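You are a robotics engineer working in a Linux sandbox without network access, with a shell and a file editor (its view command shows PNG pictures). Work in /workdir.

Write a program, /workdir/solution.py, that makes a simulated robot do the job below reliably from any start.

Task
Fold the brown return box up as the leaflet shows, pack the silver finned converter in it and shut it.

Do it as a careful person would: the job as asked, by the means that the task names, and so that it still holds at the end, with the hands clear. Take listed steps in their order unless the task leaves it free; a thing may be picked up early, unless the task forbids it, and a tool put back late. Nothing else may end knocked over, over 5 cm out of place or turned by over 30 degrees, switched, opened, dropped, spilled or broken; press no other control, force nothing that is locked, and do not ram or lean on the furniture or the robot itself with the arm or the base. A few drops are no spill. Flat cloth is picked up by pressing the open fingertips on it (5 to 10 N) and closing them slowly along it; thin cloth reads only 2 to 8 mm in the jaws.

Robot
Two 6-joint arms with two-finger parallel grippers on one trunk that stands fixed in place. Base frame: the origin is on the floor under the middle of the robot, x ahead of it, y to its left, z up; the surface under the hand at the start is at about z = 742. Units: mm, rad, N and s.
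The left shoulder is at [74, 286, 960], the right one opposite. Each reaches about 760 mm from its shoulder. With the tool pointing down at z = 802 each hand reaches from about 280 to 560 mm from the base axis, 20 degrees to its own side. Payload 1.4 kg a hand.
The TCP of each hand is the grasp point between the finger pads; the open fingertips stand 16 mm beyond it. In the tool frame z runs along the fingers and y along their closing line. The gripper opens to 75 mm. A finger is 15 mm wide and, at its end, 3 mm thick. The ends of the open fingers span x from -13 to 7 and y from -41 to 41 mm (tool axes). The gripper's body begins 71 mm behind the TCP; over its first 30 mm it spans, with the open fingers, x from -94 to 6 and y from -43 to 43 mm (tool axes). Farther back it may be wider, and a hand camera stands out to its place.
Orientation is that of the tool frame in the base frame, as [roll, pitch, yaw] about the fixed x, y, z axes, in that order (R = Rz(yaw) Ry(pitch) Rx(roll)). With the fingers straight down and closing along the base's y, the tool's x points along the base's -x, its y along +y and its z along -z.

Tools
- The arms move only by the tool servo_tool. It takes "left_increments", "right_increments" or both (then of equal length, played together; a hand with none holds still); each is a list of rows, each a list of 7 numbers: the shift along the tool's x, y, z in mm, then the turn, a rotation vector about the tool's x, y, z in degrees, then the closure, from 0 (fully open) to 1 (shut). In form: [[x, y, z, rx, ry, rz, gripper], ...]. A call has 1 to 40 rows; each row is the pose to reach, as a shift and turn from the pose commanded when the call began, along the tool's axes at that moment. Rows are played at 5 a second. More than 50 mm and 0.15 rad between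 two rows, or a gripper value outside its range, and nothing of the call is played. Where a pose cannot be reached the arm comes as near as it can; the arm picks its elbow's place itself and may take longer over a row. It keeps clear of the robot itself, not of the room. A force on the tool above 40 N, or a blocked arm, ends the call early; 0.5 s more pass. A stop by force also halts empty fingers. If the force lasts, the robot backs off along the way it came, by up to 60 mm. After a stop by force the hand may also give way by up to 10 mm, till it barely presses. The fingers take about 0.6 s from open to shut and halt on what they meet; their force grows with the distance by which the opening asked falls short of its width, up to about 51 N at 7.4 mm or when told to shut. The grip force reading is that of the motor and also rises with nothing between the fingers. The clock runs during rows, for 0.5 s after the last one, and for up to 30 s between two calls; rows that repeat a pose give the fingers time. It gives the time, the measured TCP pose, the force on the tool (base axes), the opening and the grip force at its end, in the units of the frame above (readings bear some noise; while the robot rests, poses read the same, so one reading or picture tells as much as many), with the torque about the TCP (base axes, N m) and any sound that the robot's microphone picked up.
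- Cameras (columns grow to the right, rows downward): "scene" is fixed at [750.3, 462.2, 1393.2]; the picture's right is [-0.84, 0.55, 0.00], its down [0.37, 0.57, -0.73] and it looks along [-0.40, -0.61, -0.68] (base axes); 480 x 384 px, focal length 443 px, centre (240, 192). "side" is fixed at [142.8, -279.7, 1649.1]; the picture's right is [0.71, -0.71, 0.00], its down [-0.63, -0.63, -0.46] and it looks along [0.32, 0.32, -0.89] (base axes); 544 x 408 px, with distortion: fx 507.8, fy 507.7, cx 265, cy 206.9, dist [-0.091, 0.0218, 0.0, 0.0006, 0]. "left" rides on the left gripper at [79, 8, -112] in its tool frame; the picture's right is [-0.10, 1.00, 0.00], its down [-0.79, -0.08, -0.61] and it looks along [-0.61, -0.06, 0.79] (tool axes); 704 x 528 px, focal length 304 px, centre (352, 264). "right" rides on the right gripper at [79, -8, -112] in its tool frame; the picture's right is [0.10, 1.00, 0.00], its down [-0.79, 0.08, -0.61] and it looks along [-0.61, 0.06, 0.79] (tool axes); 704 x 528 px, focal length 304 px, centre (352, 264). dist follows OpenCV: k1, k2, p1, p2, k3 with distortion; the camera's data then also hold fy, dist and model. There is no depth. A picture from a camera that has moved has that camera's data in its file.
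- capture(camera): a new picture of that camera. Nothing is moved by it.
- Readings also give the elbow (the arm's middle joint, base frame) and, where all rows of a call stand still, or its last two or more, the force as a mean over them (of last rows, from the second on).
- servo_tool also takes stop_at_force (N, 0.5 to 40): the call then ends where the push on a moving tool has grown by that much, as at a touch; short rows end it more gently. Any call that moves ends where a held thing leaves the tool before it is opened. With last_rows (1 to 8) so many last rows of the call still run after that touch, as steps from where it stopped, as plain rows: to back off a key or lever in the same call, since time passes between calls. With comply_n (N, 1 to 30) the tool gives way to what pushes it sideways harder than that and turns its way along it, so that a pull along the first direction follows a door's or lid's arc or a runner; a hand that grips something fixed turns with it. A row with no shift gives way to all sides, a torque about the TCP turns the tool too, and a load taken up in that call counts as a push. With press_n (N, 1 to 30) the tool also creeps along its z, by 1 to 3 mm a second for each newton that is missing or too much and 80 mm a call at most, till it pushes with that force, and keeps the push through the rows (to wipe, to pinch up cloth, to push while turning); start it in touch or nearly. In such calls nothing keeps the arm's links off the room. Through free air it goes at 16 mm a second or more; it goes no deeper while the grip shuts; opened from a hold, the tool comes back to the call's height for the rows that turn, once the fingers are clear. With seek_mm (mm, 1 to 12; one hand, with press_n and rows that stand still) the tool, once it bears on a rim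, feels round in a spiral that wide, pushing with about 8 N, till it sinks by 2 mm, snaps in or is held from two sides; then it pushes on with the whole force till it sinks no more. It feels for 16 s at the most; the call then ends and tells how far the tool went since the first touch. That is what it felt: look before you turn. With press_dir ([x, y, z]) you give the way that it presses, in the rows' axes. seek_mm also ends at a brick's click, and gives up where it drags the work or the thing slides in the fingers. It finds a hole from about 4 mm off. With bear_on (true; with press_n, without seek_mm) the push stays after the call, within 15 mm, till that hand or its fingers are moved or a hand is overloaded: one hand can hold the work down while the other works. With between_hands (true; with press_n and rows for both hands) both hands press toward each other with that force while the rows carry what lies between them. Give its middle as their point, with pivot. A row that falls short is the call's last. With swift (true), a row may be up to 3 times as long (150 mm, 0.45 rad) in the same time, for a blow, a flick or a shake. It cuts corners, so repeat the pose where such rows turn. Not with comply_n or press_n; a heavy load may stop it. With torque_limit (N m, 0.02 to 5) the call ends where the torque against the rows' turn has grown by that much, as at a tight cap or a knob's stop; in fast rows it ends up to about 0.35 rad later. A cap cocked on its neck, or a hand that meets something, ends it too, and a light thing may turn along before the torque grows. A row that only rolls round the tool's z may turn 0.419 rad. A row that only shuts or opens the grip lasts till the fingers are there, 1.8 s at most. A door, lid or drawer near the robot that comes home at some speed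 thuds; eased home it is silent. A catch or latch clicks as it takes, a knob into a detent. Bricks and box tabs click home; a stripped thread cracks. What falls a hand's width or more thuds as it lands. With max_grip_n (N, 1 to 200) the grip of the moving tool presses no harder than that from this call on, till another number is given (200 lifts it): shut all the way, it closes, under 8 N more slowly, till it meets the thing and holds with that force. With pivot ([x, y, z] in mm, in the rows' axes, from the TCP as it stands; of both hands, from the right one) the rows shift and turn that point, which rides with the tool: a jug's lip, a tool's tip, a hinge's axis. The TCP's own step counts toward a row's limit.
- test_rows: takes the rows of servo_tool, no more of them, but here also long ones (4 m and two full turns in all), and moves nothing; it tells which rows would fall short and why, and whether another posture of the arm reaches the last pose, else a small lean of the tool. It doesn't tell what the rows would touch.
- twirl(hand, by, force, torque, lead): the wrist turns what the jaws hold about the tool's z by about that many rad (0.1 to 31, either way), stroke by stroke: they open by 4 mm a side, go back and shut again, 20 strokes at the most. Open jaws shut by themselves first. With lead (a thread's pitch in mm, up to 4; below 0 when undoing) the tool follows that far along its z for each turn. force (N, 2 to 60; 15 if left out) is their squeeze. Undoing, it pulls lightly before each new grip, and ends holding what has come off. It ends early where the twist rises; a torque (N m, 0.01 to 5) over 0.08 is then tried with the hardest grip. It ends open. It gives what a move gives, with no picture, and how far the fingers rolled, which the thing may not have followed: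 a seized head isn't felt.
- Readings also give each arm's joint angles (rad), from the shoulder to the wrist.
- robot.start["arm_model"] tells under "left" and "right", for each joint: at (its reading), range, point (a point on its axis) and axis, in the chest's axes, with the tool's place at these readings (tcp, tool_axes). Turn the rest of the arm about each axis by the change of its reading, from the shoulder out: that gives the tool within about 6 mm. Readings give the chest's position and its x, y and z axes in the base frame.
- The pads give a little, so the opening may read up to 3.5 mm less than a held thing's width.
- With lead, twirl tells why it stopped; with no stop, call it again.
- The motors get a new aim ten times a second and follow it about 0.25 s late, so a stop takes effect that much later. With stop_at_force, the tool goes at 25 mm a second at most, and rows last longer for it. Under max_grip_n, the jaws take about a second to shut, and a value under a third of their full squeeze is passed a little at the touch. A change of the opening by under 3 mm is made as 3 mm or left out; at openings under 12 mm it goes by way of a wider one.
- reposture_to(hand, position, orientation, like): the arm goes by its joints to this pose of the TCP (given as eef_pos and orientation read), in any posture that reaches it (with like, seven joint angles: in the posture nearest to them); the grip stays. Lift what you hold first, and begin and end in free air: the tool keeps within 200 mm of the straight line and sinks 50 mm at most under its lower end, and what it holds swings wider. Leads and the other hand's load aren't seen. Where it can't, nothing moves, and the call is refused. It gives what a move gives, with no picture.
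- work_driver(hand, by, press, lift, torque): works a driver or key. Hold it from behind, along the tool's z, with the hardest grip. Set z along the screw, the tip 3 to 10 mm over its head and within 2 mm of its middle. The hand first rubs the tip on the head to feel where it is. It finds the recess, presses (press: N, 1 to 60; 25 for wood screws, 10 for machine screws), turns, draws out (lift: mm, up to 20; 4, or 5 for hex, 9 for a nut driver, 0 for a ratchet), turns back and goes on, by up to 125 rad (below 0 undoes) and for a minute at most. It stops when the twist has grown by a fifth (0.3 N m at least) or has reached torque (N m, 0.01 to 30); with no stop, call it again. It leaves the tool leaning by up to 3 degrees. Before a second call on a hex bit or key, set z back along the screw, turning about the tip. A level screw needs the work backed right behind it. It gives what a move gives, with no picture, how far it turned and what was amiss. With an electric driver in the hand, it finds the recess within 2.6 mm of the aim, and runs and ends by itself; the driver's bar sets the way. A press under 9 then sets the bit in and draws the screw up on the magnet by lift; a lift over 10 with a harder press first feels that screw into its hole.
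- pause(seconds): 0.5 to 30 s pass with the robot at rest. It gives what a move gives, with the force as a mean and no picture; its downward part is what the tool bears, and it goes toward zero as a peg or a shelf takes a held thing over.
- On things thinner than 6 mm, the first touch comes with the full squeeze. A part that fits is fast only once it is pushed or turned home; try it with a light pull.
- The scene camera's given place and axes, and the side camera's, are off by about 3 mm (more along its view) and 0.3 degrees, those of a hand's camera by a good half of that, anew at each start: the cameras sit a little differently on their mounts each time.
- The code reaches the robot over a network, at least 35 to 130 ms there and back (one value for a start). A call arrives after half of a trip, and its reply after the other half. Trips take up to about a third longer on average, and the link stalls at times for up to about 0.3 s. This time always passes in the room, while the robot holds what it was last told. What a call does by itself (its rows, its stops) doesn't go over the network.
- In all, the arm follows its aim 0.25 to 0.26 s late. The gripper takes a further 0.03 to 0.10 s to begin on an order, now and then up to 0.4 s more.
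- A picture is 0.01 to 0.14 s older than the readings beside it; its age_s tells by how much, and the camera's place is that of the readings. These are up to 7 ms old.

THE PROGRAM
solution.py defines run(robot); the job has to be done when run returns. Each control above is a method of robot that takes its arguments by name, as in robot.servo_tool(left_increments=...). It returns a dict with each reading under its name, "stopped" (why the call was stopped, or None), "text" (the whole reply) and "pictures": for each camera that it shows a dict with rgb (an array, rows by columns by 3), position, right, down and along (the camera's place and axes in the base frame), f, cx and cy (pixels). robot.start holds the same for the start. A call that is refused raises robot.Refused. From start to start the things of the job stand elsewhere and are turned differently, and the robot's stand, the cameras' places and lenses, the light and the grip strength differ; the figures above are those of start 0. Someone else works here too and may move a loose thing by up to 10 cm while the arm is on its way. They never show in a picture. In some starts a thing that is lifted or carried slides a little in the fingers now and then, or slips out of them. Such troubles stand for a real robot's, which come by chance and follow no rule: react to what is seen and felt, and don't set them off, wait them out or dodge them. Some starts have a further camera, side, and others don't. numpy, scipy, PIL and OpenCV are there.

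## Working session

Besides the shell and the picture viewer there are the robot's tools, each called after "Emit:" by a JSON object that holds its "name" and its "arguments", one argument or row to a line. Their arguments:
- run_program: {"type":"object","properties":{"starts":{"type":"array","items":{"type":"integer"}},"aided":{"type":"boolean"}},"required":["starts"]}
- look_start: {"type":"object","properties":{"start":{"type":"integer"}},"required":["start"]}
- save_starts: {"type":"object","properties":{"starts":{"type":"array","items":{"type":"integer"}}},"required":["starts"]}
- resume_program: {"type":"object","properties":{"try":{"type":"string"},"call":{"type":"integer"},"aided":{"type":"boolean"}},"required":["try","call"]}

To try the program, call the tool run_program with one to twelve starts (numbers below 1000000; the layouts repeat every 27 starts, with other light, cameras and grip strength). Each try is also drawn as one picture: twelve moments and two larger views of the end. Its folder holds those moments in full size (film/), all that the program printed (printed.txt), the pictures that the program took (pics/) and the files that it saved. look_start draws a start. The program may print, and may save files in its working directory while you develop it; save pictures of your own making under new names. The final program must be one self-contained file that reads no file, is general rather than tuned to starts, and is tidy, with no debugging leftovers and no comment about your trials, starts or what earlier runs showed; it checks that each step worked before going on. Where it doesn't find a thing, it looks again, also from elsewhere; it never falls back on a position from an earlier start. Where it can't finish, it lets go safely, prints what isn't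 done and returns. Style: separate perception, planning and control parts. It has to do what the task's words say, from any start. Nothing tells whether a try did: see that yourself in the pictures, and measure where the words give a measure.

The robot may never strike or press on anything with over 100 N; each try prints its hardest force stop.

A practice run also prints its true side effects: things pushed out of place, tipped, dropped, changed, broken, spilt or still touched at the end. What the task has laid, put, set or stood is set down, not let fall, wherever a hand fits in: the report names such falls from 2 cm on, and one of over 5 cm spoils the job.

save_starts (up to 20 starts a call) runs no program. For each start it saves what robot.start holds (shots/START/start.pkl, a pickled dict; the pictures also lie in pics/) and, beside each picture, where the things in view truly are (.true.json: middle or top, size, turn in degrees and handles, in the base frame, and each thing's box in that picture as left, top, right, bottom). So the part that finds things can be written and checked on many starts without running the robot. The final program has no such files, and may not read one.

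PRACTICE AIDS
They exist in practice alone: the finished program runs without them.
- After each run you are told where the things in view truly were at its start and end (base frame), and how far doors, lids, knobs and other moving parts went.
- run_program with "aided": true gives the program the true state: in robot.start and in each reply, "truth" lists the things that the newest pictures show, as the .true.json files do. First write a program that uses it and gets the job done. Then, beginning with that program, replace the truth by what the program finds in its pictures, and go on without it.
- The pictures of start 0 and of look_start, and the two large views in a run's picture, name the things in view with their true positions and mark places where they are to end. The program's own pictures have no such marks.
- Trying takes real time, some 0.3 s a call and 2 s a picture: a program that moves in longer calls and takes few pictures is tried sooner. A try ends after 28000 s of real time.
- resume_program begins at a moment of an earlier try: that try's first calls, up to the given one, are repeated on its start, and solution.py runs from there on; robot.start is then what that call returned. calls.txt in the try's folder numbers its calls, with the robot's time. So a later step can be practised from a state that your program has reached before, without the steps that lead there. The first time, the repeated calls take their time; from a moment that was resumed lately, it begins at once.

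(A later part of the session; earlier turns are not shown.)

```bash
cd /workdir; ls; ls src dev; wc -l src/*
```

```text
dev
pics
runs
shots
solution.py
src
start0
v
dev:
all.py
arm.py
base.py
cal.py
cal0.pkl
cal1.pkl
cal15.pkl
calib1.py
calib2.py
calib3.py
clear.py
common.py
e1.py
e10.py
e11.py
e12.py
e13.py
e14.py
e15.py
e16.py
e17.py
e18.py
e19.py
e2.py
e20.py
e21.py
e22.py
e3.py
e4.py
e5.py
e6.py
e7.py
e8.py
e9.py
explore.py
fake.py
geo.py
kin.py
main.py
mk.sh
model.py
mont.py
ortho.npy
rig.py
stands.json
track.py
trueposes.json
views.pkl
views2.pkl
vis.py

src:
1_head.py
2_models.py
3_perception.py
4_control.py
5_planning.py
  123 src/1_head.py
  209 src/2_models.py
  282 src/3_perception.py
  232 src/4_control.py
  443 src/5_planning.py
 1289 total
```

```bash
cd /workdir; cat src/1_head.py src/2_models.py
```

```text
"""Fold the brown return box, pack the silver finned converter in it and shut it.

The parts of this file, in their order:
  geometry    poses and rotations
  models      the arms' kinematics and the shape of the box
  perception  finding the box, the mat and the converter in the hand cameras' pictures
  control     moving the soft arms to true poses, with forces fed forward
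  planning    where the work is done, and the aims that the fingers go through
  the job     the steps, each checked before the next one begins

Lengths are in mm and forces in N. Angles are in degrees, except those of the joints.
"""
import re
from dataclasses import dataclass, field, replace

import cv2
import numpy as np
from numpy.linalg import inv, norm
from scipy.ndimage import map_coordinates
from scipy.spatial.transform import Rotation

TABLE = 740.0
HANDS = ("left", "right")
SIDE_OF = {"left": 1, "right": -1}
OTHER = {"left": "right", "right": "left"}
WIDE_OPEN = 75.0
DEG = np.pi / 180


class Trouble(Exception):
    """Something went wrong that a new look and a new attempt may put right."""


# ------------------------------------------------------------------------------------- geometry

def pose(rotation, position=(0, 0, 0)):
    T = np.eye(4)
    T[:3, :3], T[:3, 3] = rotation, position
    return T


def shift(position):
    return pose(np.eye(3), position)


def rodrigues(axis, radians):
    x, y, z = axis
    K = np.array([[0, -z, y], [z, 0, -x], [-y, x, 0]])
    return np.eye(3) + np.sin(radians) * K + (1 - np.cos(radians)) * K @ K


def rx(angle):
    return rodrigues((1, 0, 0), angle * DEG)


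def ry(angle):
    return rodrigues((0, 1, 0), angle * DEG)


def rz(angle):
    return rodrigues((0, 0, 1), angle * DEG)


def cos_sin(angle):
    return np.cos(angle * DEG), np.sin(angle * DEG)


def wrap(angle, period=360):
    return (angle + period / 2) % period - period / 2


def rotation_vector(R):
    w = np.array([R[2, 1] - R[1, 2], R[0, 2] - R[2, 0], R[1, 0] - R[0, 1]]) / 2
    sin, cos = norm(w), (np.trace(R) - 1) / 2
    if cos < -0.9:
        return Rotation.from_matrix(R).as_rotvec()
    return w if sin < 1e-9 else w / sin * np.arctan2(sin, cos)


def nearest_rotation(M):
    U, _, V = np.linalg.svd(M)
    return U @ V


def twist(x):
    """The pose of a shift x[:3] and a rotation vector x[3:]."""
    return pose(Rotation.from_rotvec(x[3:]).as_matrix(), x[:3])


def apply(T, points):
    return np.asarray(points, float) @ T[:3, :3].T + T[:3, 3]


def pose_gap(A, B):
    """The shift and the rotation vector that take B to A, in base axes."""
    return np.r_[A[:3, 3] - B[:3, 3], rotation_vector(A[:3, :3] @ B[:3, :3].T)]


def on_table(place):
    """The frame of something that lies on the table at a place (x, y, yaw)."""
    return pose(rz(place[2]), (place[0], place[1], TABLE))


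def place_of(T):
    return np.array([T[0, 3], T[1, 3], np.arctan2(T[1, 0], T[0, 0]) / DEG])


def near(a, b, distance, angle):
    """Whether two places are within that distance and angle of each other."""
    return norm(np.subtract(a[:2], b[:2])) < distance and abs(wrap(a[2] - b[2])) < angle


def gauss_newton(residuals, x, sigma, noise, rounds=4):
    """Robust least squares with a prior of zero mean and spread sigma; gives x and its information matrix."""
    for _ in range(rounds):
        r = residuals(x)
        J = np.array([(residuals(x + 1e-3 * step) - r) / 1e-3 for step in np.diag(sigma)]).T
        weight = 1 / (noise ** 2 + r ** 2)
        H = J.T @ (J * weight[:, None]) + np.eye(len(x))
        x = x - sigma * np.linalg.solve(H, J.T @ (weight * r) + x / sigma)
    return x, H / np.outer(sigma, sigma)


# --------------------------------------------------------------------------------------- models

DOWN = np.diag([-1.0, 1.0, -1.0])
FINGERTIPS = shift((0, 0, 16))
MOVING_JOINTS = [0, 1, 3, 4, 5, 6]
POSE_WEIGHTS = np.array([1, 1, 1, 200, 200, 200.0])


def read_pose(reply, hand):
    return pose(Rotation.from_euler("xyz", reply[hand + "_orientation"]).as_matrix(), reply[hand + "_eef_pos"])


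def camera_pose(picture):
    axes = np.array([picture["right"], picture["down"], picture["along"]]).T
    return pose(nearest_rotation(axes), picture["position"])


def camera_mount(side):
    axes = [[-0.0978 * side, -0.7869, -0.6093], [0.9952, -0.0773 * side, -0.0596 * side], [0, -0.6123, 0.7906]]
    return pose(nearest_rotation(np.array(axes)), (79.05, 7.6 * side, -112.15))


class Chain:
    """An arm's kinematics as the robot itself reckons them."""

    def __init__(self, start, hand):
        model = start["arm_model"][hand]
        chest = pose(np.array(start["chest axes"]).T, start["chest position"])
        self.rest = np.array(model["at"])[MOVING_JOINTS]
        self.low, self.high = np.array(model["range"])[MOVING_JOINTS].T
        self.points = apply(chest, model["point"])[MOVING_JOINTS]
        axes = np.array(model["axis"])[MOVING_JOINTS] @ chest[:3, :3].T
        self.axes = axes / norm(axes, axis=1)[:, None]
        self.tool = chest @ pose(nearest_rotation(np.array(model["tool_axes"]).T), model["tcp"])

    def frames(self, joints):
        """The TCP's pose, and a point on each joint's axis and its direction."""
        R, t, points, axes = np.eye(3), np.zeros(3), [], []
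        for point, axis, turn in zip(self.points, self.axes, joints - self.rest):
            points.append(R @ point + t)
            axes.append(R @ axis)
            R = R @ rodrigues(axis, turn)
            t = points[-1] - R @ point
        return pose(R, t) @ self.tool, np.array(points), np.array(axes)

    def tcp(self, joints):
        return self.frames(joints)[0]

    def solve(self, target, joints, margin=-0.1, frames=None):
        """Joint angles near the given ones that reach the target, and how far they fall short of it."""
        for _ in range(40):
            T, points, axes = (frames or self.frames)(joints)
            gap = pose_gap(target, T) * POSE_WEIGHTS
            if norm(gap) < 0.03:
                break
            J = np.vstack([np.cross(axes, T[:3, 3] - points).T, axes.T]) * POSE_WEIGHTS[:, None]
            step = np.linalg.solve(J.T @ J + 25 * np.eye(6), J.T @ gap)
            joints = np.clip(joints + step / max(1, np.abs(step).max() / 0.4), self.low + margin, self.high - margin)
        return joints, norm(gap)


class ArmModel:
    """Where a hand's camera and fingertips truly are at given joint readings.

    The errors are, in this order: joint offsets, the pose of the arm's foot, the pose of the camera
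    on its mount, joint gains and the lengths of the two long links."""

    SPREAD = np.r_[[3 * DEG] * 6, 8, 8, 4, [0.7 * DEG] * 3, 1.5, 1.5, 3, [0.3 * DEG] * 3, [0.4 * DEG] * 6, 1, 1]
    USUAL = np.array([0.7, 0.7, 1.4, 0.8, 1.5, 0.0])

    def __init__(self, start, hand):
        self.chain = Chain(start, hand)
        self.mount = camera_mount(SIDE_OF[hand])
        self.errors = np.zeros(len(self.SPREAD))
        self.tips_in_camera = inv(self.mount) @ FINGERTIPS

    def camera_frames(self, joints, errors):
        T, points, axes = self.chain.frames(joints + errors[:6] + errors[18:24] * (joints - self.USUAL))
        links = np.diff(points[1:4], axis=0)
        T[:3, 3] += errors[24:] @ (links / norm(links, axis=1)[:, None])
        foot = shift((400, 0, TABLE)) @ twist(errors[6:12]) @ shift((-400, 0, -TABLE))
        return foot @ T @ self.mount @ twist(errors[12:18]), points, axes

    def camera(self, joints, errors=None):
        return self.camera_frames(joints, self.errors if errors is None else errors)[0]

    def frames(self, joints):
        T, points, axes = self.camera_frames(joints, self.errors)
        return T @ self.tips_in_camera, points, axes

    def tips(self, joints):
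        return self.frames(joints)[0]

    def solve(self, target, joints, margin):
        """The joint readings at which the fingertips are at the target, or None."""
        joints, short = self.chain.solve(target, joints, margin, self.frames)
        return joints if short < 0.5 else None

    def posture(self, target, margin):
        """The same, with no regard to where the arm is now."""
        for roll in (0, -1.6, 1.6):
            joints = self.solve(target, np.array([0, 0.9, 1.0, 1.0, 1.57, roll]), margin)
            if joints is not None:
                return joints
        return None


# The box's frame: the origin is under the middle of the base, u runs from the front wall to the
# back wall and v to the left. Outlines are those of the flat blank and run anticlockwise.
CARD = 3.0


def flipped(outline):
    return [(u, -v) for u, v in outline[::-1]]


def mirrored(half):
    return half + flipped(half)


SIDE = [(45.7, 81.5), (45.7, 119.5), (-45.7, 119.5), (-45.7, 81.5)]
FRONT_EAR = [(-45.7, 84.5), (-45.7, 117.5), (-74, 117.5), (-94, 107.5), (-94, 84.5)]
BACK_EAR = [(91.5, 84.5), (91.5, 107.5), (71.3, 117.5), (45.7, 117.5), (45.7, 84.5)]
WING = [(168.7, 77), (157.3, 107), (127, 107), (113.9, 100.6), (104.7, 94.3), (98.6, 88.3), (95.2, 83.3), (93.5, 77)]
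SLOT = [(-39.7, 26.6), (-44, 26.6), (-44, 62.6), (-39.7, 62.6)]
# name: the panel it hangs on, a point on the crease, the crease's axis (folding inward is positive), outline
PANELS = {
    "base": (None, None, None, mirrored([(49, 81.5), (-49, 81.5)])),
    "left side": ("base", (0, 81.5), (1, 0), SIDE),
    "right side": ("base", (0, -81.5), (-1, 0), flipped(SIDE)),
    "left front ear": ("left side", (-45.7, 0), (0, 1), FRONT_EAR),
    "right front ear": ("right side", (-45.7, 0), (0, 1), flipped(FRONT_EAR)),
    "left back ear": ("left side", (45.7, 0), (0, -1), BACK_EAR),
    "right back ear": ("right side", (45.7, 0), (0, -1), flipped(BACK_EAR)),
    "front wall": ("base", (-49, 0), (0, 1), mirrored([(-49, 81.5), (-54, 83), (-87, 83)])),
    "wall top": ("front wall", (-87, 0), (0, 1), mirrored([(-87, 78.5), (-94, 78.5)])),
    "inner wall": ("wall top", (-94, 0), (0, 1),
                   mirrored([(-94, 78.5), (-129, 75.6), (-129, 62), (-132, 60), (-132, 29), (-129, 27)])),
    "back wall": ("base", (49, 0), (0, -1), mirrored([(87, 81.5), (49, 81.5)])),
    "lid": ("back wall", (87, 0), (0, -1),
            mirrored([(175.5, 78), (168.7, 78), (168.7, 77), (93.5, 77), (93.5, 78), (87, 78)])),
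    "left wing": ("lid", (0, 77), (1, 0), WING),
    "right wing": ("lid", (0, -77), (-1, 0), flipped(WING)),
    "flap": ("lid", (175, 0), (0, -1), mirrored([(205, 60.5), (175, 72.5)])),
}
OUTLINES = {name: np.array(panel[3], np.float32) for name, panel in PANELS.items()}


def at_height(points, z):
    return np.c_[points, np.full(len(points), z)]


@dataclass(frozen=True)
class Box:
    """Where the box lies, as (x, y, yaw), and how far each panel is folded on its crease."""

    place: np.ndarray
    angles: dict = field(default_factory=lambda: dict.fromkeys(PANELS, 0.0))

    @property
    def frame(self):
        return on_table(self.place)

    def at(self, place):
        return replace(self, place=np.array(place, float))

    def folded(self, angles):
        return replace(self, angles={**self.angles, **angles})

    def panels(self):
        """For each panel, the pose that takes its points in the flat blank to where they are now."""
        frames = {"base": self.frame}
        for name, (parent, point, axis, _) in list(PANELS.items())[1:]:
            R, hinge = rodrigues((*axis, 0), self.angles[name] * DEG), np.array([*point, CARD / 2])
            frames[name] = frames[parent] @ pose(R, hinge - R @ hinge)
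        return frames


def inside(outline, point):
    return cv2.pointPolygonTest(np.float32(outline), (float(point[0]), float(point[1])), False) >= 0


def blank_edges(spacing=3.0):
    """Points along the free edges of the flat blank, and the directions that lead off the card there."""
    points, normals = [], []
    for outline in [*OUTLINES.values(), np.array(SLOT), np.array(flipped(SLOT))]:
        for a, b in zip(outline, np.roll(outline, -1, 0)):
            length = norm(b - a)
            along = (b - a) / length
            normal = np.array([along[1], -along[0]])
            for point in a + np.arange(2, length - 1.5, spacing)[:, None] * along:
                beyond = [point + 1.5 * normal, point + 3.5 * normal]
                in_slot = inside(SLOT, np.r_[beyond[0][0], abs(beyond[0][1])])
                if in_slot or not any(inside(other, p) for other in OUTLINES.values() for p in beyond):
                    points.append(point)
                    normals.append(normal)
    return np.array(points), at_height(normals, 0)


def panel_points(spacing=12):
    """Points spread evenly over each panel."""
    grid = np.mgrid[-126:205:spacing, -114:120:spacing].reshape(2, -1).T
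    return {name: at_height(grid[[inside(outline, p) for p in grid]], CARD / 2) for name, outline in OUTLINES.items()}


EDGE_POINTS, EDGE_NORMALS = blank_edges()
PANEL_POINTS = panel_points()
```

```bash
cd /workdir; cat src/3_perception.py
```

```text
# ----------------------------------------------------------------------------------- perception

GRIPPER_BODY = np.s_[455:520, 260:440]
CONVERTER = np.array([88.0, 50.0, 24.0])
FIN_PITCH = 6.9


def blur(image, sigma):
    return cv2.GaussianBlur(np.float32(image), (0, 0), sigma)


def sample(image, pixels, order=1):
    return map_coordinates(image, [pixels[..., 1], pixels[..., 0]], order=order)


class View:
    """A hand camera's picture, sorted by colour. The grey body of the gripper sets the white balance."""

    def __init__(self, picture, hand, joints, camera):
        self.hand, self.joints, self.camera = hand, joints, camera
        self.focal, self.centre = picture["f"], np.array([picture["cx"], picture["cy"]]) - 0.5
        rgb = np.float32(picture["rgb"]) + 1
        grey = rgb[GRIPPER_BODY].mean((0, 1))
        self.rgb = rgb * (grey.mean() / grey)
        self.height, self.width = rgb.shape[:2]
        red, green, blue = np.log(blur(self.rgb, 1.2)).transpose(2, 0, 1)
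        warmth, greenness, light = red - blue, green - (red + blue) / 2, np.exp(green)
        mat = (np.abs(warmth) < 0.15) & (greenness > 0.04) & (light > 1.5 * grey.mean())
        light /= np.percentile(light[mat], 70) if mat.sum() > 2000 else 3.8 * grey.mean()
        neutral = (np.abs(warmth) < 0.2) & (greenness < 0.04)
        dark = (warmth < 0.25) & (light < 0.42) & ~mat
        _, blobs = cv2.connectedComponents(cv2.morphologyEx(np.uint8(dark), cv2.MORPH_OPEN, np.ones((3, 3))))
        own = (blobs == np.bincount(blobs[GRIPPER_BODY].ravel()).argmax()) & dark
        self.seen = cv2.dilate(np.uint8(own), np.ones((7, 7))) == 0
        self.mat = mat & self.seen
        self.grey = neutral & self.seen
        self.card = (warmth > 0.39) & (warmth < 0.85) & (np.abs(greenness - 0.05) < 0.08) & (light > 0.08)
        self.bare = self.mat | (self.seen & (warmth < 0.2) & (light > 0.55))
        self.evidence = np.float32(self.card) - np.float32(self.bare)

    def pixels(self, points):
        """Where points given in the camera's frame show."""
        return points[..., :2] / np.maximum(points[..., 2:], 1.0) * self.focal + self.centre

    def project(self, points):
        return self.pixels(apply(inv(self.camera), points))

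    def silhouette(self, box):
        mask = np.zeros((self.height, self.width), np.uint8)
        to_camera = inv(self.camera)
        for name, frame in box.panels().items():
            corners = apply(to_camera @ frame, np.vstack([at_height(OUTLINES[name], z) for z in (0, CARD)]))
            if corners[:, 2].min() > 20:
                cv2.fillConvexPoly(mask, cv2.convexHull(np.int32(np.round(self.pixels(corners) * 16))), 1, shift=4)
        return mask

    def agreement(self, box):
        """The pixels of card, less those of bare ground, that the box would cover."""
        mask = self.silhouette(box)
        return cv2.mean(self.evidence, mask)[0] * cv2.countNonZero(mask)

    def top_view(self, image, centre, half, scale, z, yaw=0):
        """The image laid onto the level z round a centre; columns run along the yaw, `scale` mm apart."""
        plane = inv(self.camera) @ pose(rz(yaw), (*centre[:2], z))
        lens = np.array([[self.focal, 0, self.centre[0]], [0, self.focal, self.centre[1]], [0, 0, 1]])
        H = lens @ plane[:3, [0, 1, 3]] @ [[scale, 0, -half], [0, scale, -half], [0, 0, 1]]
        size = int(2 * half / scale) + 1
        laid = cv2.warpPerspective(np.float32(image), H, (size, size), flags=cv2.INTER_LINEAR | cv2.WARP_INVERSE_MAP)
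        steps = np.arange(size)
        return laid * (H[2, 0] * steps + H[2, 1] * steps[:, None] + H[2, 2] > 20)


def search_box(views, box, distance, angle):
    """The best place for the box, folded as it is, within that distance and angle of where it was."""
    frames = box.at((0, 0, 0)).panels()
    points = np.vstack([apply(frames[name], spread[::2]) for name, spread in PANEL_POINTS.items()])
    offsets = at_height(box.place[:2] + np.mgrid[-distance:distance + 1:10, -distance:distance + 1:10].reshape(2, -1).T, 0)
    images = [np.pad(blur(view.evidence, 2), 1) for view in views]
    candidates = []
    for yaw in box.place[2] + np.arange(-angle, angle + 1, 6):
        scores = 0
        for view, image in zip(views, images):
            local = np.float32(apply(inv(view.camera), points @ rz(yaw).T)) + np.float32(offsets @ view.camera[:3, :3])[:, None]
            pixels = np.clip(view.pixels(local) + 1.5, 0, (view.width + 1, view.height + 1)).astype(int)
            scores = scores + image[pixels[..., 1], pixels[..., 0]].sum(1)
        candidates.append((scores.max(), (*offsets[scores.argmax(), :2], wrap(yaw))))
    fits = [fit_box(views, box.at(place), steps=(6, 3)) for _, place in sorted(candidates)[-4:]]
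    return min(fits, key=lambda fit: misfit(views, fit))


def fit_box(views, box, ranges=None, steps=(6, 3, 1.5, 0.7, 0.3)):
    """Refine the box's place, and the angles of the panels that `ranges` gives a range for."""
    ranges, expected = ranges or {}, box.angles

    def score(candidate):
        departure = sum(abs(candidate.angles[name] - expected[name]) for name in ranges)
        return sum(view.agreement(candidate) for view in views) - 1.5 * departure

    for step in steps:
        if step >= 3:
            for name, (low, high) in ranges.items():
                box = max([box] + [box.folded({name: a}) for a in np.arange(low, high + 1, 6.0)], key=score)
        best, improved = score(box), True
        while improved:
            improved = False
            for change in (step, -step):
                moves = [lambda b, d=d: b.at(b.place + change * d) for d in np.diag([1, 1, 0.5])]
                moves += [lambda b, n=name: b.folded({n: np.clip(b.angles[n] + 1.5 * change, *ranges[n])}) for name in ranges]
                for move in moves:
                    candidate = move(box)
                    value = score(candidate)
                    if value > best:
                        box, best, improved = candidate, value, True
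    return box


def misfit(views, box):
    """Bare ground within the box's outline and card just outside it, as a share of the card within."""
    wrong = right = 0
    for view in views:
        mask = view.silhouette(box)
        core, rim, around = cv2.erode(mask, np.ones((3, 3))), cv2.dilate(mask, np.ones((3, 3))), cv2.dilate(mask, np.ones((25, 25)))
        wrong += view.bare[core > 0].sum() + view.card[around > rim].sum()
        right += view.card[mask > 0].sum()
    return (wrong + 100) / (right + 1)


def blank_in_camera(view, box):
    """The flat blank's full pose in the camera's frame from its edges, with the information matrix, or None."""
    rgb = blur(view.rgb, 0.7)
    red, green, blue = np.median(rgb[view.card & (view.silhouette(box) > 0)], axis=0)
    off_card = rgb[..., 1] + rgb[..., 2] - (green + blue) / red * rgb[..., 0]
    card, mat = np.float32(view.card), np.float32(view.mat)
    guess, x = inv(view.camera) @ box.frame, np.zeros(6)
    for reach in (20, 12, 6, 3, 3):
        T = twist(x) @ guess
        cut_face_shows = ((inv(T)[:3, 3] - at_height(EDGE_POINTS, 0)) * EDGE_NORMALS).sum(1) > 0
        points = np.c_[EDGE_POINTS, np.where(cut_face_shows, 0, CARD)]
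        pixels = view.pixels(apply(T, points))
        along = view.pixels(apply(T, points + np.cross((0, 0, 1), EDGE_NORMALS))) - pixels
        along /= norm(along, axis=1)[:, None] + 1e-9
        across = np.c_[-along[:, 1], along[:, 0]]
        offsets = np.arange(-reach - 8, reach + 8.1, 0.5)
        lines = pixels[:, None] + offsets[:, None] * across[:, None]
        profile = sum(sample(off_card, lines + a * along[:, None]) for a in (-1.2, 0, 1.2)) / 3
        on_card, on_mat, c = sample(card, lines), sample(mat, lines), np.arange(16, len(offsets) - 16)
        border = (np.maximum(on_card[:, c - 7], on_card[:, c - 15]) > 0.5) & (np.maximum(on_mat[:, c + 5], on_mat[:, c + 8]) > 0.5)
        strength = (profile[:, c + 3] - profile[:, c - 3]) * border * np.exp(-0.5 * (offsets[c] / reach) ** 2)
        found = (strength.max(1) > 0.07 * red) & (np.abs(pixels - view.centre) < view.centre - 8).all(1)
        if found.sum() < 70:
            return None
        window = c[strength.argmax(1)][:, None] + np.arange(-4, 5)
        slope = np.maximum(np.take_along_axis(profile, window + 1, 1) - np.take_along_axis(profile, window - 1, 1), 0) ** 2 + 1e-6
        edges = pixels + ((slope * offsets[window]).sum(1) / slope.sum(1) + 0.15)[:, None] * across

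        def residuals(x):
            return ((view.pixels(apply(twist(x) @ guess, points)) - edges) * across).sum(1)[found]

        x, information = gauss_newton(residuals, x, np.r_[[25] * 3, [0.1] * 3], max(reach / 4, 0.7))
    return (twist(x) @ guess, information) if np.median(np.abs(residuals(x))) < 0.4 else None


def calibrate(models, sightings, place):
    """Fit both arms' errors to sightings (view, blank's pose in the camera, information) of the blank at rest.

    Gives the blank's place and how far each sighting is off, in units of its own uncertainty."""
    n = len(ArmModel.SPREAD)
    own = {"left": np.arange(n), "right": np.arange(n, 2 * n)}
    sigma = np.r_[ArmModel.SPREAD, ArmModel.SPREAD, 30, 30, 10]
    floor = np.diag(np.r_[[0.35] * 3, [0.06 * DEG] * 3] ** 2)
    x = np.zeros(len(sigma))

    def gap(x, view, seen):
        camera = models[view.hand].camera(view.joints, x[own[view.hand]])
        return pose_gap(inv(camera) @ on_table(place + x[-3:]) @ inv(seen), np.eye(4))

    for turn in range(6):
        H, gradient, misses = np.eye(len(x)), x / sigma, []
        for view, seen, information in sightings:
            whiten = np.linalg.cholesky(inv(2 * inv(information) + floor)).T
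            r, columns = whiten @ gap(x, view, seen), np.r_[own[view.hand], 2 * n:2 * n + 3]
            J = np.array([(whiten @ gap(x + 1e-3 * step, view, seen) - r) / 1e-3 for step in np.diag(sigma)[columns]]).T
            weight = 1 / (1 + r @ r / 25) if turn > 1 else 1.0
            H[np.ix_(columns, columns)] += weight * J.T @ J
            gradient[columns] += weight * J.T @ r
            misses.append(norm(r))
        x = x - sigma * np.linalg.solve(H, gradient)
    for hand in HANDS:
        models[hand].errors = x[own[hand]]
    return place + x[-3:], np.array(misses)


def fingertip_pixel(view, guess):
    """Where the end of an open finger shows against a plain light ground, or None."""
    left, top = np.round(guess).astype(int) - (20, 12)
    patch = cv2.resize(view.rgb[top:top + 26, left:left + 40].mean(-1), None, fx=4, fy=4, interpolation=cv2.INTER_CUBIC)
    dark, light = np.percentile(patch[72:], 8), np.median(patch[:40])
    if light < 1.6 * dark or patch[:16].min() < 0.7 * light:
        return None
    _, blobs, stats, _ = cv2.connectedComponentsWithStats(np.uint8(patch < (dark + light) / 2))
    finger = blobs == 1 + stats[1:, cv2.CC_STAT_AREA].argmax()
    widths = finger.sum(1)
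    end = np.argmax(widths >= 10)
    if not 8 < end < 76 or not 22 < widths[end + 16] < 52:
        return None
    return np.array([left + (np.nonzero(finger[end + 4:end + 20])[1].mean() + 0.5) / 4 - 0.5, top + end / 4 - 0.5])


def tips_in_camera(model, views):
    """The fingertips' pose in the camera's frame, from views with the fingers wide open, or None."""
    ends = apply(inv(model.mount), [(6, -39, 16), (6, 39, 16)])
    rounding = np.array([(-0.8, 0.7), (1.3, 0.7)])
    found = []
    for guess in views[0].pixels(ends):
        pixels = [p for p in (fingertip_pixel(view, guess) for view in views) if p is not None]
        if not pixels:
            return None
        found.append(np.median(pixels, axis=0))
    offset, _ = gauss_newton(lambda t: (views[0].pixels(ends + t) + rounding - found).ravel(), np.zeros(3), np.array([2.0, 2, 4]), 0.5)
    return shift(offset) @ inv(model.mount) @ FINGERTIPS


@dataclass(frozen=True)
class Mat:
    """The borders of the free part of the green mat."""

    front: float
    back: float
    right: float
    left: float


def best_run(values):
    """The first and the last index of the stretch with the greatest sum."""
    sums = np.r_[0, np.cumsum(values)]
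    end = np.argmax(sums - np.minimum.accumulate(sums))
    return np.array([np.argmin(sums[:end + 1]) - 0.5, end - 0.5])


def find_mat(views, box):
    half, scale = 450, 5
    green = other = 0
    for view in views:
        clear = view.seen & (cv2.dilate(view.silhouette(box), np.ones((9, 9))) == 0)
        green = green + view.top_view(view.mat & clear, box.place, half, scale, TABLE)
        other = other + view.top_view(~view.mat & clear, box.place, half, scale, TABLE)
    votes = np.sign(green - 0.5 * other)
    middle = half // scale
    rows = best_run(votes[:, middle - 15:middle + 35].sum(1))
    columns = best_run(votes[int(rows[0]) + 5:int(rows[1]) - 5].sum(0))
    return Mat(*(box.place[0] - half + scale * columns), *(box.place[1] - half + scale * rows))


def find_converter(view, centre, distance, floor=TABLE):
    """The place of the converter's finned body within that distance of the centre, or None.

    It shows as a grey oblong on a ground of another colour, ribbed along its length."""
    scale, half, z = 1.5, distance + 75, floor + CONVERTER[2] / 2
    light = np.log(view.rgb.mean(-1))
    ribs = np.clip(light - blur(light, 3), -0.15, 0.15) * view.grey
    greyness = np.float32(view.grey) - np.float32(view.seen & ~view.grey)
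    steps = np.arange(-half, half + 0.01, scale)
    wave = 2 * np.pi * steps[:, None] / FIN_PITCH
    within = np.hypot(steps, steps[:, None]) < distance

    def mean(image, margin=0.0):
        return cv2.blur(np.float32(image), tuple(int((side + 2 * margin) / scale) | 1 for side in CONVERTER[:2]))

    def match(yaw):
        grey, pattern = (view.top_view(image, centre, half, scale, z, yaw) for image in (greyness, ribs))
        ribbed = np.hypot(mean(pattern * np.cos(wave), -4), mean(pattern * np.sin(wave), -4))
        contrast = mean(grey) - (mean(grey, 16) * 9840 - mean(grey, 6) * 6200) / 3640
        scores = (contrast + 40 * ribbed) * within
        row, column = np.unravel_index(scores.argmax(), scores.shape)
        position = centre[:2] + rz(yaw)[:2, :2] @ (steps[column], steps[row])
        return scores[row, column], ribbed[row, column], (*position, wrap(yaw, 180))

    yaw = max(map(match, range(0, 180, 4)))[2][2]
    score, ribbed, place = max(map(match, yaw + np.arange(-3, 3.1)))
    return (np.array(place), score, ribbed)
```

```bash
cd /workdir; cat src/4_control.py
```

```text
# -------------------------------------------------------------------------------------- control

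JOINT_STIFFNESS = np.array([80, 80, 80, 10, 10, 10.0])
LINK_FLEX = 0.06
FULL_GRIP = 200


@dataclass(frozen=True)
class Aim:
    """The fingertips' true pose and opening, and the force that their point `contact` is to put on the work."""

    pose: np.ndarray
    opening: float
    force: np.ndarray = field(default_factory=lambda: np.zeros(3))
    contact: np.ndarray = field(default_factory=lambda: np.zeros(3))

    @property
    def point(self):
        return apply(self.pose, self.contact)

    def moved(self, offset):
        return replace(self, pose=shift(offset) @ self.pose)

    def eased(self, share=0.0):
        return replace(self, force=share * self.force)

    def pushing(self, force):
        return replace(self, force=np.array(force, float))

    def opened(self, opening):
        return replace(self, opening=opening)

    def raised(self, height):
        return self.eased().moved((0, 0, height))

    def drawn_back(self, distance):
        return self.eased().moved(-distance * self.pose[:3, 2])


@dataclass(frozen=True)
class Stroke:
    """Aims to go through in rows of at most `step` mm and `turn` rad, and rows of rest after the last.

    With `within`, the hand is brought that near to each aim, in so many `tries`, before it goes on."""

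    aims: list
    step: float = 30
    rest: int = 1
    turn: float = 0.12
    grip: float = None
    within: float = None
    tries: int = 3


def between(a, b, step, turn):
    gap = pose_gap(b.pose, a.pose)
    count = max(1, int(np.ceil(max(norm(gap[:3]) / step, norm(gap[3:]) / turn))))
    return [Aim(pose(twist(t * gap)[:3, :3] @ a.pose[:3, :3], a.pose[:3, 3] + t * gap[:3]),
                a.opening + t * (b.opening - a.opening), a.force + t * (b.force - a.force), b.contact)
            for t in np.arange(1, count + 1) / count]


class Arm:
    """One arm: its readings, its aim, and the joint command that lies beyond the aim by what the force needs."""

    def __init__(self, start, hand):
        self.hand, self.model = hand, ArmModel(start, hand)
        self.read(start)
        self.aim = Aim(np.eye(4), self.opening)
        self.settle()

    def read(self, reply):
        self.reading, self.opening = read_pose(reply, self.hand), reply[self.hand + "_opening"]
        self.joints = self.model.chain.solve(self.reading, np.array(reply[self.hand + "_joint angles"])[MOVING_JOINTS])[0]

    def settle(self):
        """Take the measured pose as the commanded one, as the robot does when it stops a call."""
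        self.command, self.commanded, self.planned = self.reading, self.joints, self.joints
        self.aim, self.bias = Aim(self.tips(), self.aim.opening), np.zeros(3)

    def tips(self):
        return self.model.tips(self.joints - LINK_FLEX * (self.commanded - self.joints))

    def shortfall(self, aim):
        return aim.point - apply(self.tips(), aim.contact)

    def path(self, stroke):
        aims = [replace(self.aim, pose=self.model.tips(self.planned))]
        for aim in stroke.aims:
            aims += between(aims[-1], aim, stroke.step, stroke.turn)
        return aims[1:] + aims[-1:] * stroke.rest

    def swing(self, aim, lift):
        """A path to the aim that is straight in the joints, arched upward by `lift`."""
        goal = self.model.posture(aim.pose, 0.03)
        if goal is None:
            raise Trouble(f"the {self.hand} hand cannot reach there")
        change = goal - self.planned
        return [Aim(shift((0, 0, lift * np.sqrt(4 * t * (1 - t)))) @ self.model.tips(self.planned + t * change),
                    self.aim.opening + t * (aim.opening - self.aim.opening))
                for t in np.linspace(0, 1, int(np.abs(change).max() / 0.1) + 3)[1:]] + [aim]

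    def rows(self, path):
        """For each row of the path: its aim, the joints that reach the aim, and the joints to command."""
        chain, planned, before, rows = self.model.chain, self.planned, self.commanded, []
        for aim in path:
            planned = self.model.solve(aim.pose, planned, 0.01)
            if planned is None:
                raise Trouble(f"the {self.hand} hand cannot reach there")
            _, points, axes = chain.frames(planned)
            torque = np.cross(axes, aim.point - points) @ aim.force / 1000
            commanded = np.clip(planned + (1 + LINK_FLEX) * torque / JOINT_STIFFNESS, chain.low + 0.005, chain.high - 0.005)
            gap = pose_gap(chain.tcp(commanded), chain.tcp(before))
            parts = int(max(norm(gap[:3]) / 42, norm(gap[3:]) / 0.13)) + 1
            rows += [(aim, planned, before + (commanded - before) * (k + 1) / parts) for k in range(parts)]
            before = commanded
        return rows

    def increments(self, rows):
        gaps = [(inv(self.command) @ self.model.chain.tcp(commanded), aim.opening) for aim, _, commanded in rows]
        return [np.r_[T[:3, 3], rotation_vector(T[:3, :3]) / DEG, np.clip(1 - opening / WIDE_OPEN, 0, 1)].tolist() for T, opening in gaps]

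    def reached(self, row):
        self.aim, self.planned, self.commanded = row
        self.command = self.model.chain.tcp(self.commanded)


class Slipped(Trouble):
    """What the fingers held has left them."""

    def __init__(self, rest_of_path):
        super().__init__("what the fingers held slipped out")
        self.rest_of_path = rest_of_path


class Rig:
    """Both arms and their cameras."""

    def __init__(self, robot):
        self.robot = robot
        self.arms = {hand: Arm(robot.start, hand) for hand in HANDS}
        self.clicks = 0
        self.adrift = set()

    def read(self, reply):
        for arm in self.arms.values():
            arm.read(reply)
        self.clicks += sum(line.count("click") for line in reply["text"].splitlines() if line.startswith("heard"))

    def play(self, hand, path, grip=None):
        arm = self.arms[hand]
        rows = arm.rows(path)
        options = {} if grip is None else {"max_grip_n": grip}
        for first in range(0, len(rows), 40):
            batch = rows[first:first + 40]
            try:
                reply = self.robot.servo_tool(**{hand + "_increments": arm.increments(batch)}, **options)
            except self.robot.Refused as refusal:
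                raise Trouble(f"the robot refused a move: {refusal}")
            arm.reached(batch[-1])
            self.read(reply)
            if reply["stopped"]:
                for each in self.arms.values():
                    each.settle()
                row = re.search(r"row (\d+).*held thing", reply["stopped"])
                if row:
                    raise Slipped([aim for aim, _, _ in rows[first + int(row[1]) - 1:]])
                raise Trouble(reply["stopped"])
            if "out of reach" in reply["text"]:
                arm.settle()
                self.adrift.add(hand)
                raise Trouble(f"the {hand} hand was kept from its path")

    def play_through(self, hand, path, grip=None):
        """Play the path to its end. Card that gives way in the fingers halts both arms, so both take up their aims again."""
        other = self.arms[OTHER[hand]]
        for _ in range(5):
            held = other.aim
            try:
                return self.play(hand, path, grip)
            except Slipped as slip:
                path = slip.rest_of_path
                if held.force.any():
                    self.play(other.hand, other.path(Stroke([held.eased(0.5), held])))
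        raise Trouble("the card keeps slipping in the fingers")

    def run(self, hand, *strokes):
        arm = self.arms[hand]
        for stroke in strokes:
            if stroke.within is None:
                arm.bias = np.zeros(3)
                self.play_through(hand, arm.path(stroke), stroke.grip)
            else:
                for aim in stroke.aims:
                    self.insist(arm, aim, stroke)

    def insist(self, arm, aim, stroke):
        """What the hand falls short by is added to its command, and kept for the next aim."""
        for _ in range(stroke.tries):
            self.play_through(arm.hand, arm.path(Stroke([aim.moved(arm.bias)], 4, 0, 0.07)))
            shortfall = arm.shortfall(aim)
            if norm(shortfall) < stroke.within:
                return
            arm.bias = arm.bias + 0.8 * shortfall
            arm.bias *= min(1, 35 / norm(arm.bias))

    def hop(self, hand, aim, lift=0):
        """Go to the aim through free air."""
        self.arms[hand].bias = np.zeros(3)
        self.play_through(hand, self.arms[hand].swing(aim, lift))

    def regain(self, hand):
        """Give a hand in free air a known command again."""
        arm = self.arms[hand]
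        try:
            target = arm.reading
            reply = self.robot.reposture_to(hand=hand, position=target[:3, 3].tolist(),
                                            orientation=Rotation.from_matrix(target[:3, :3]).as_euler("xyz").tolist(),
                                            like=np.insert(arm.joints, 2, 0).tolist())
        except self.robot.Refused:
            return
        arm.settle()
        self.read(reply)
        self.adrift.discard(hand)

    def view(self, hand):
        picture = self.robot.capture(camera=hand)["pictures"][hand]
        model = self.arms[hand].model
        joints = model.chain.solve(camera_pose(picture) @ inv(model.mount), self.arms[hand].joints)[0]
        return View(picture, hand, joints, model.camera(joints))
```

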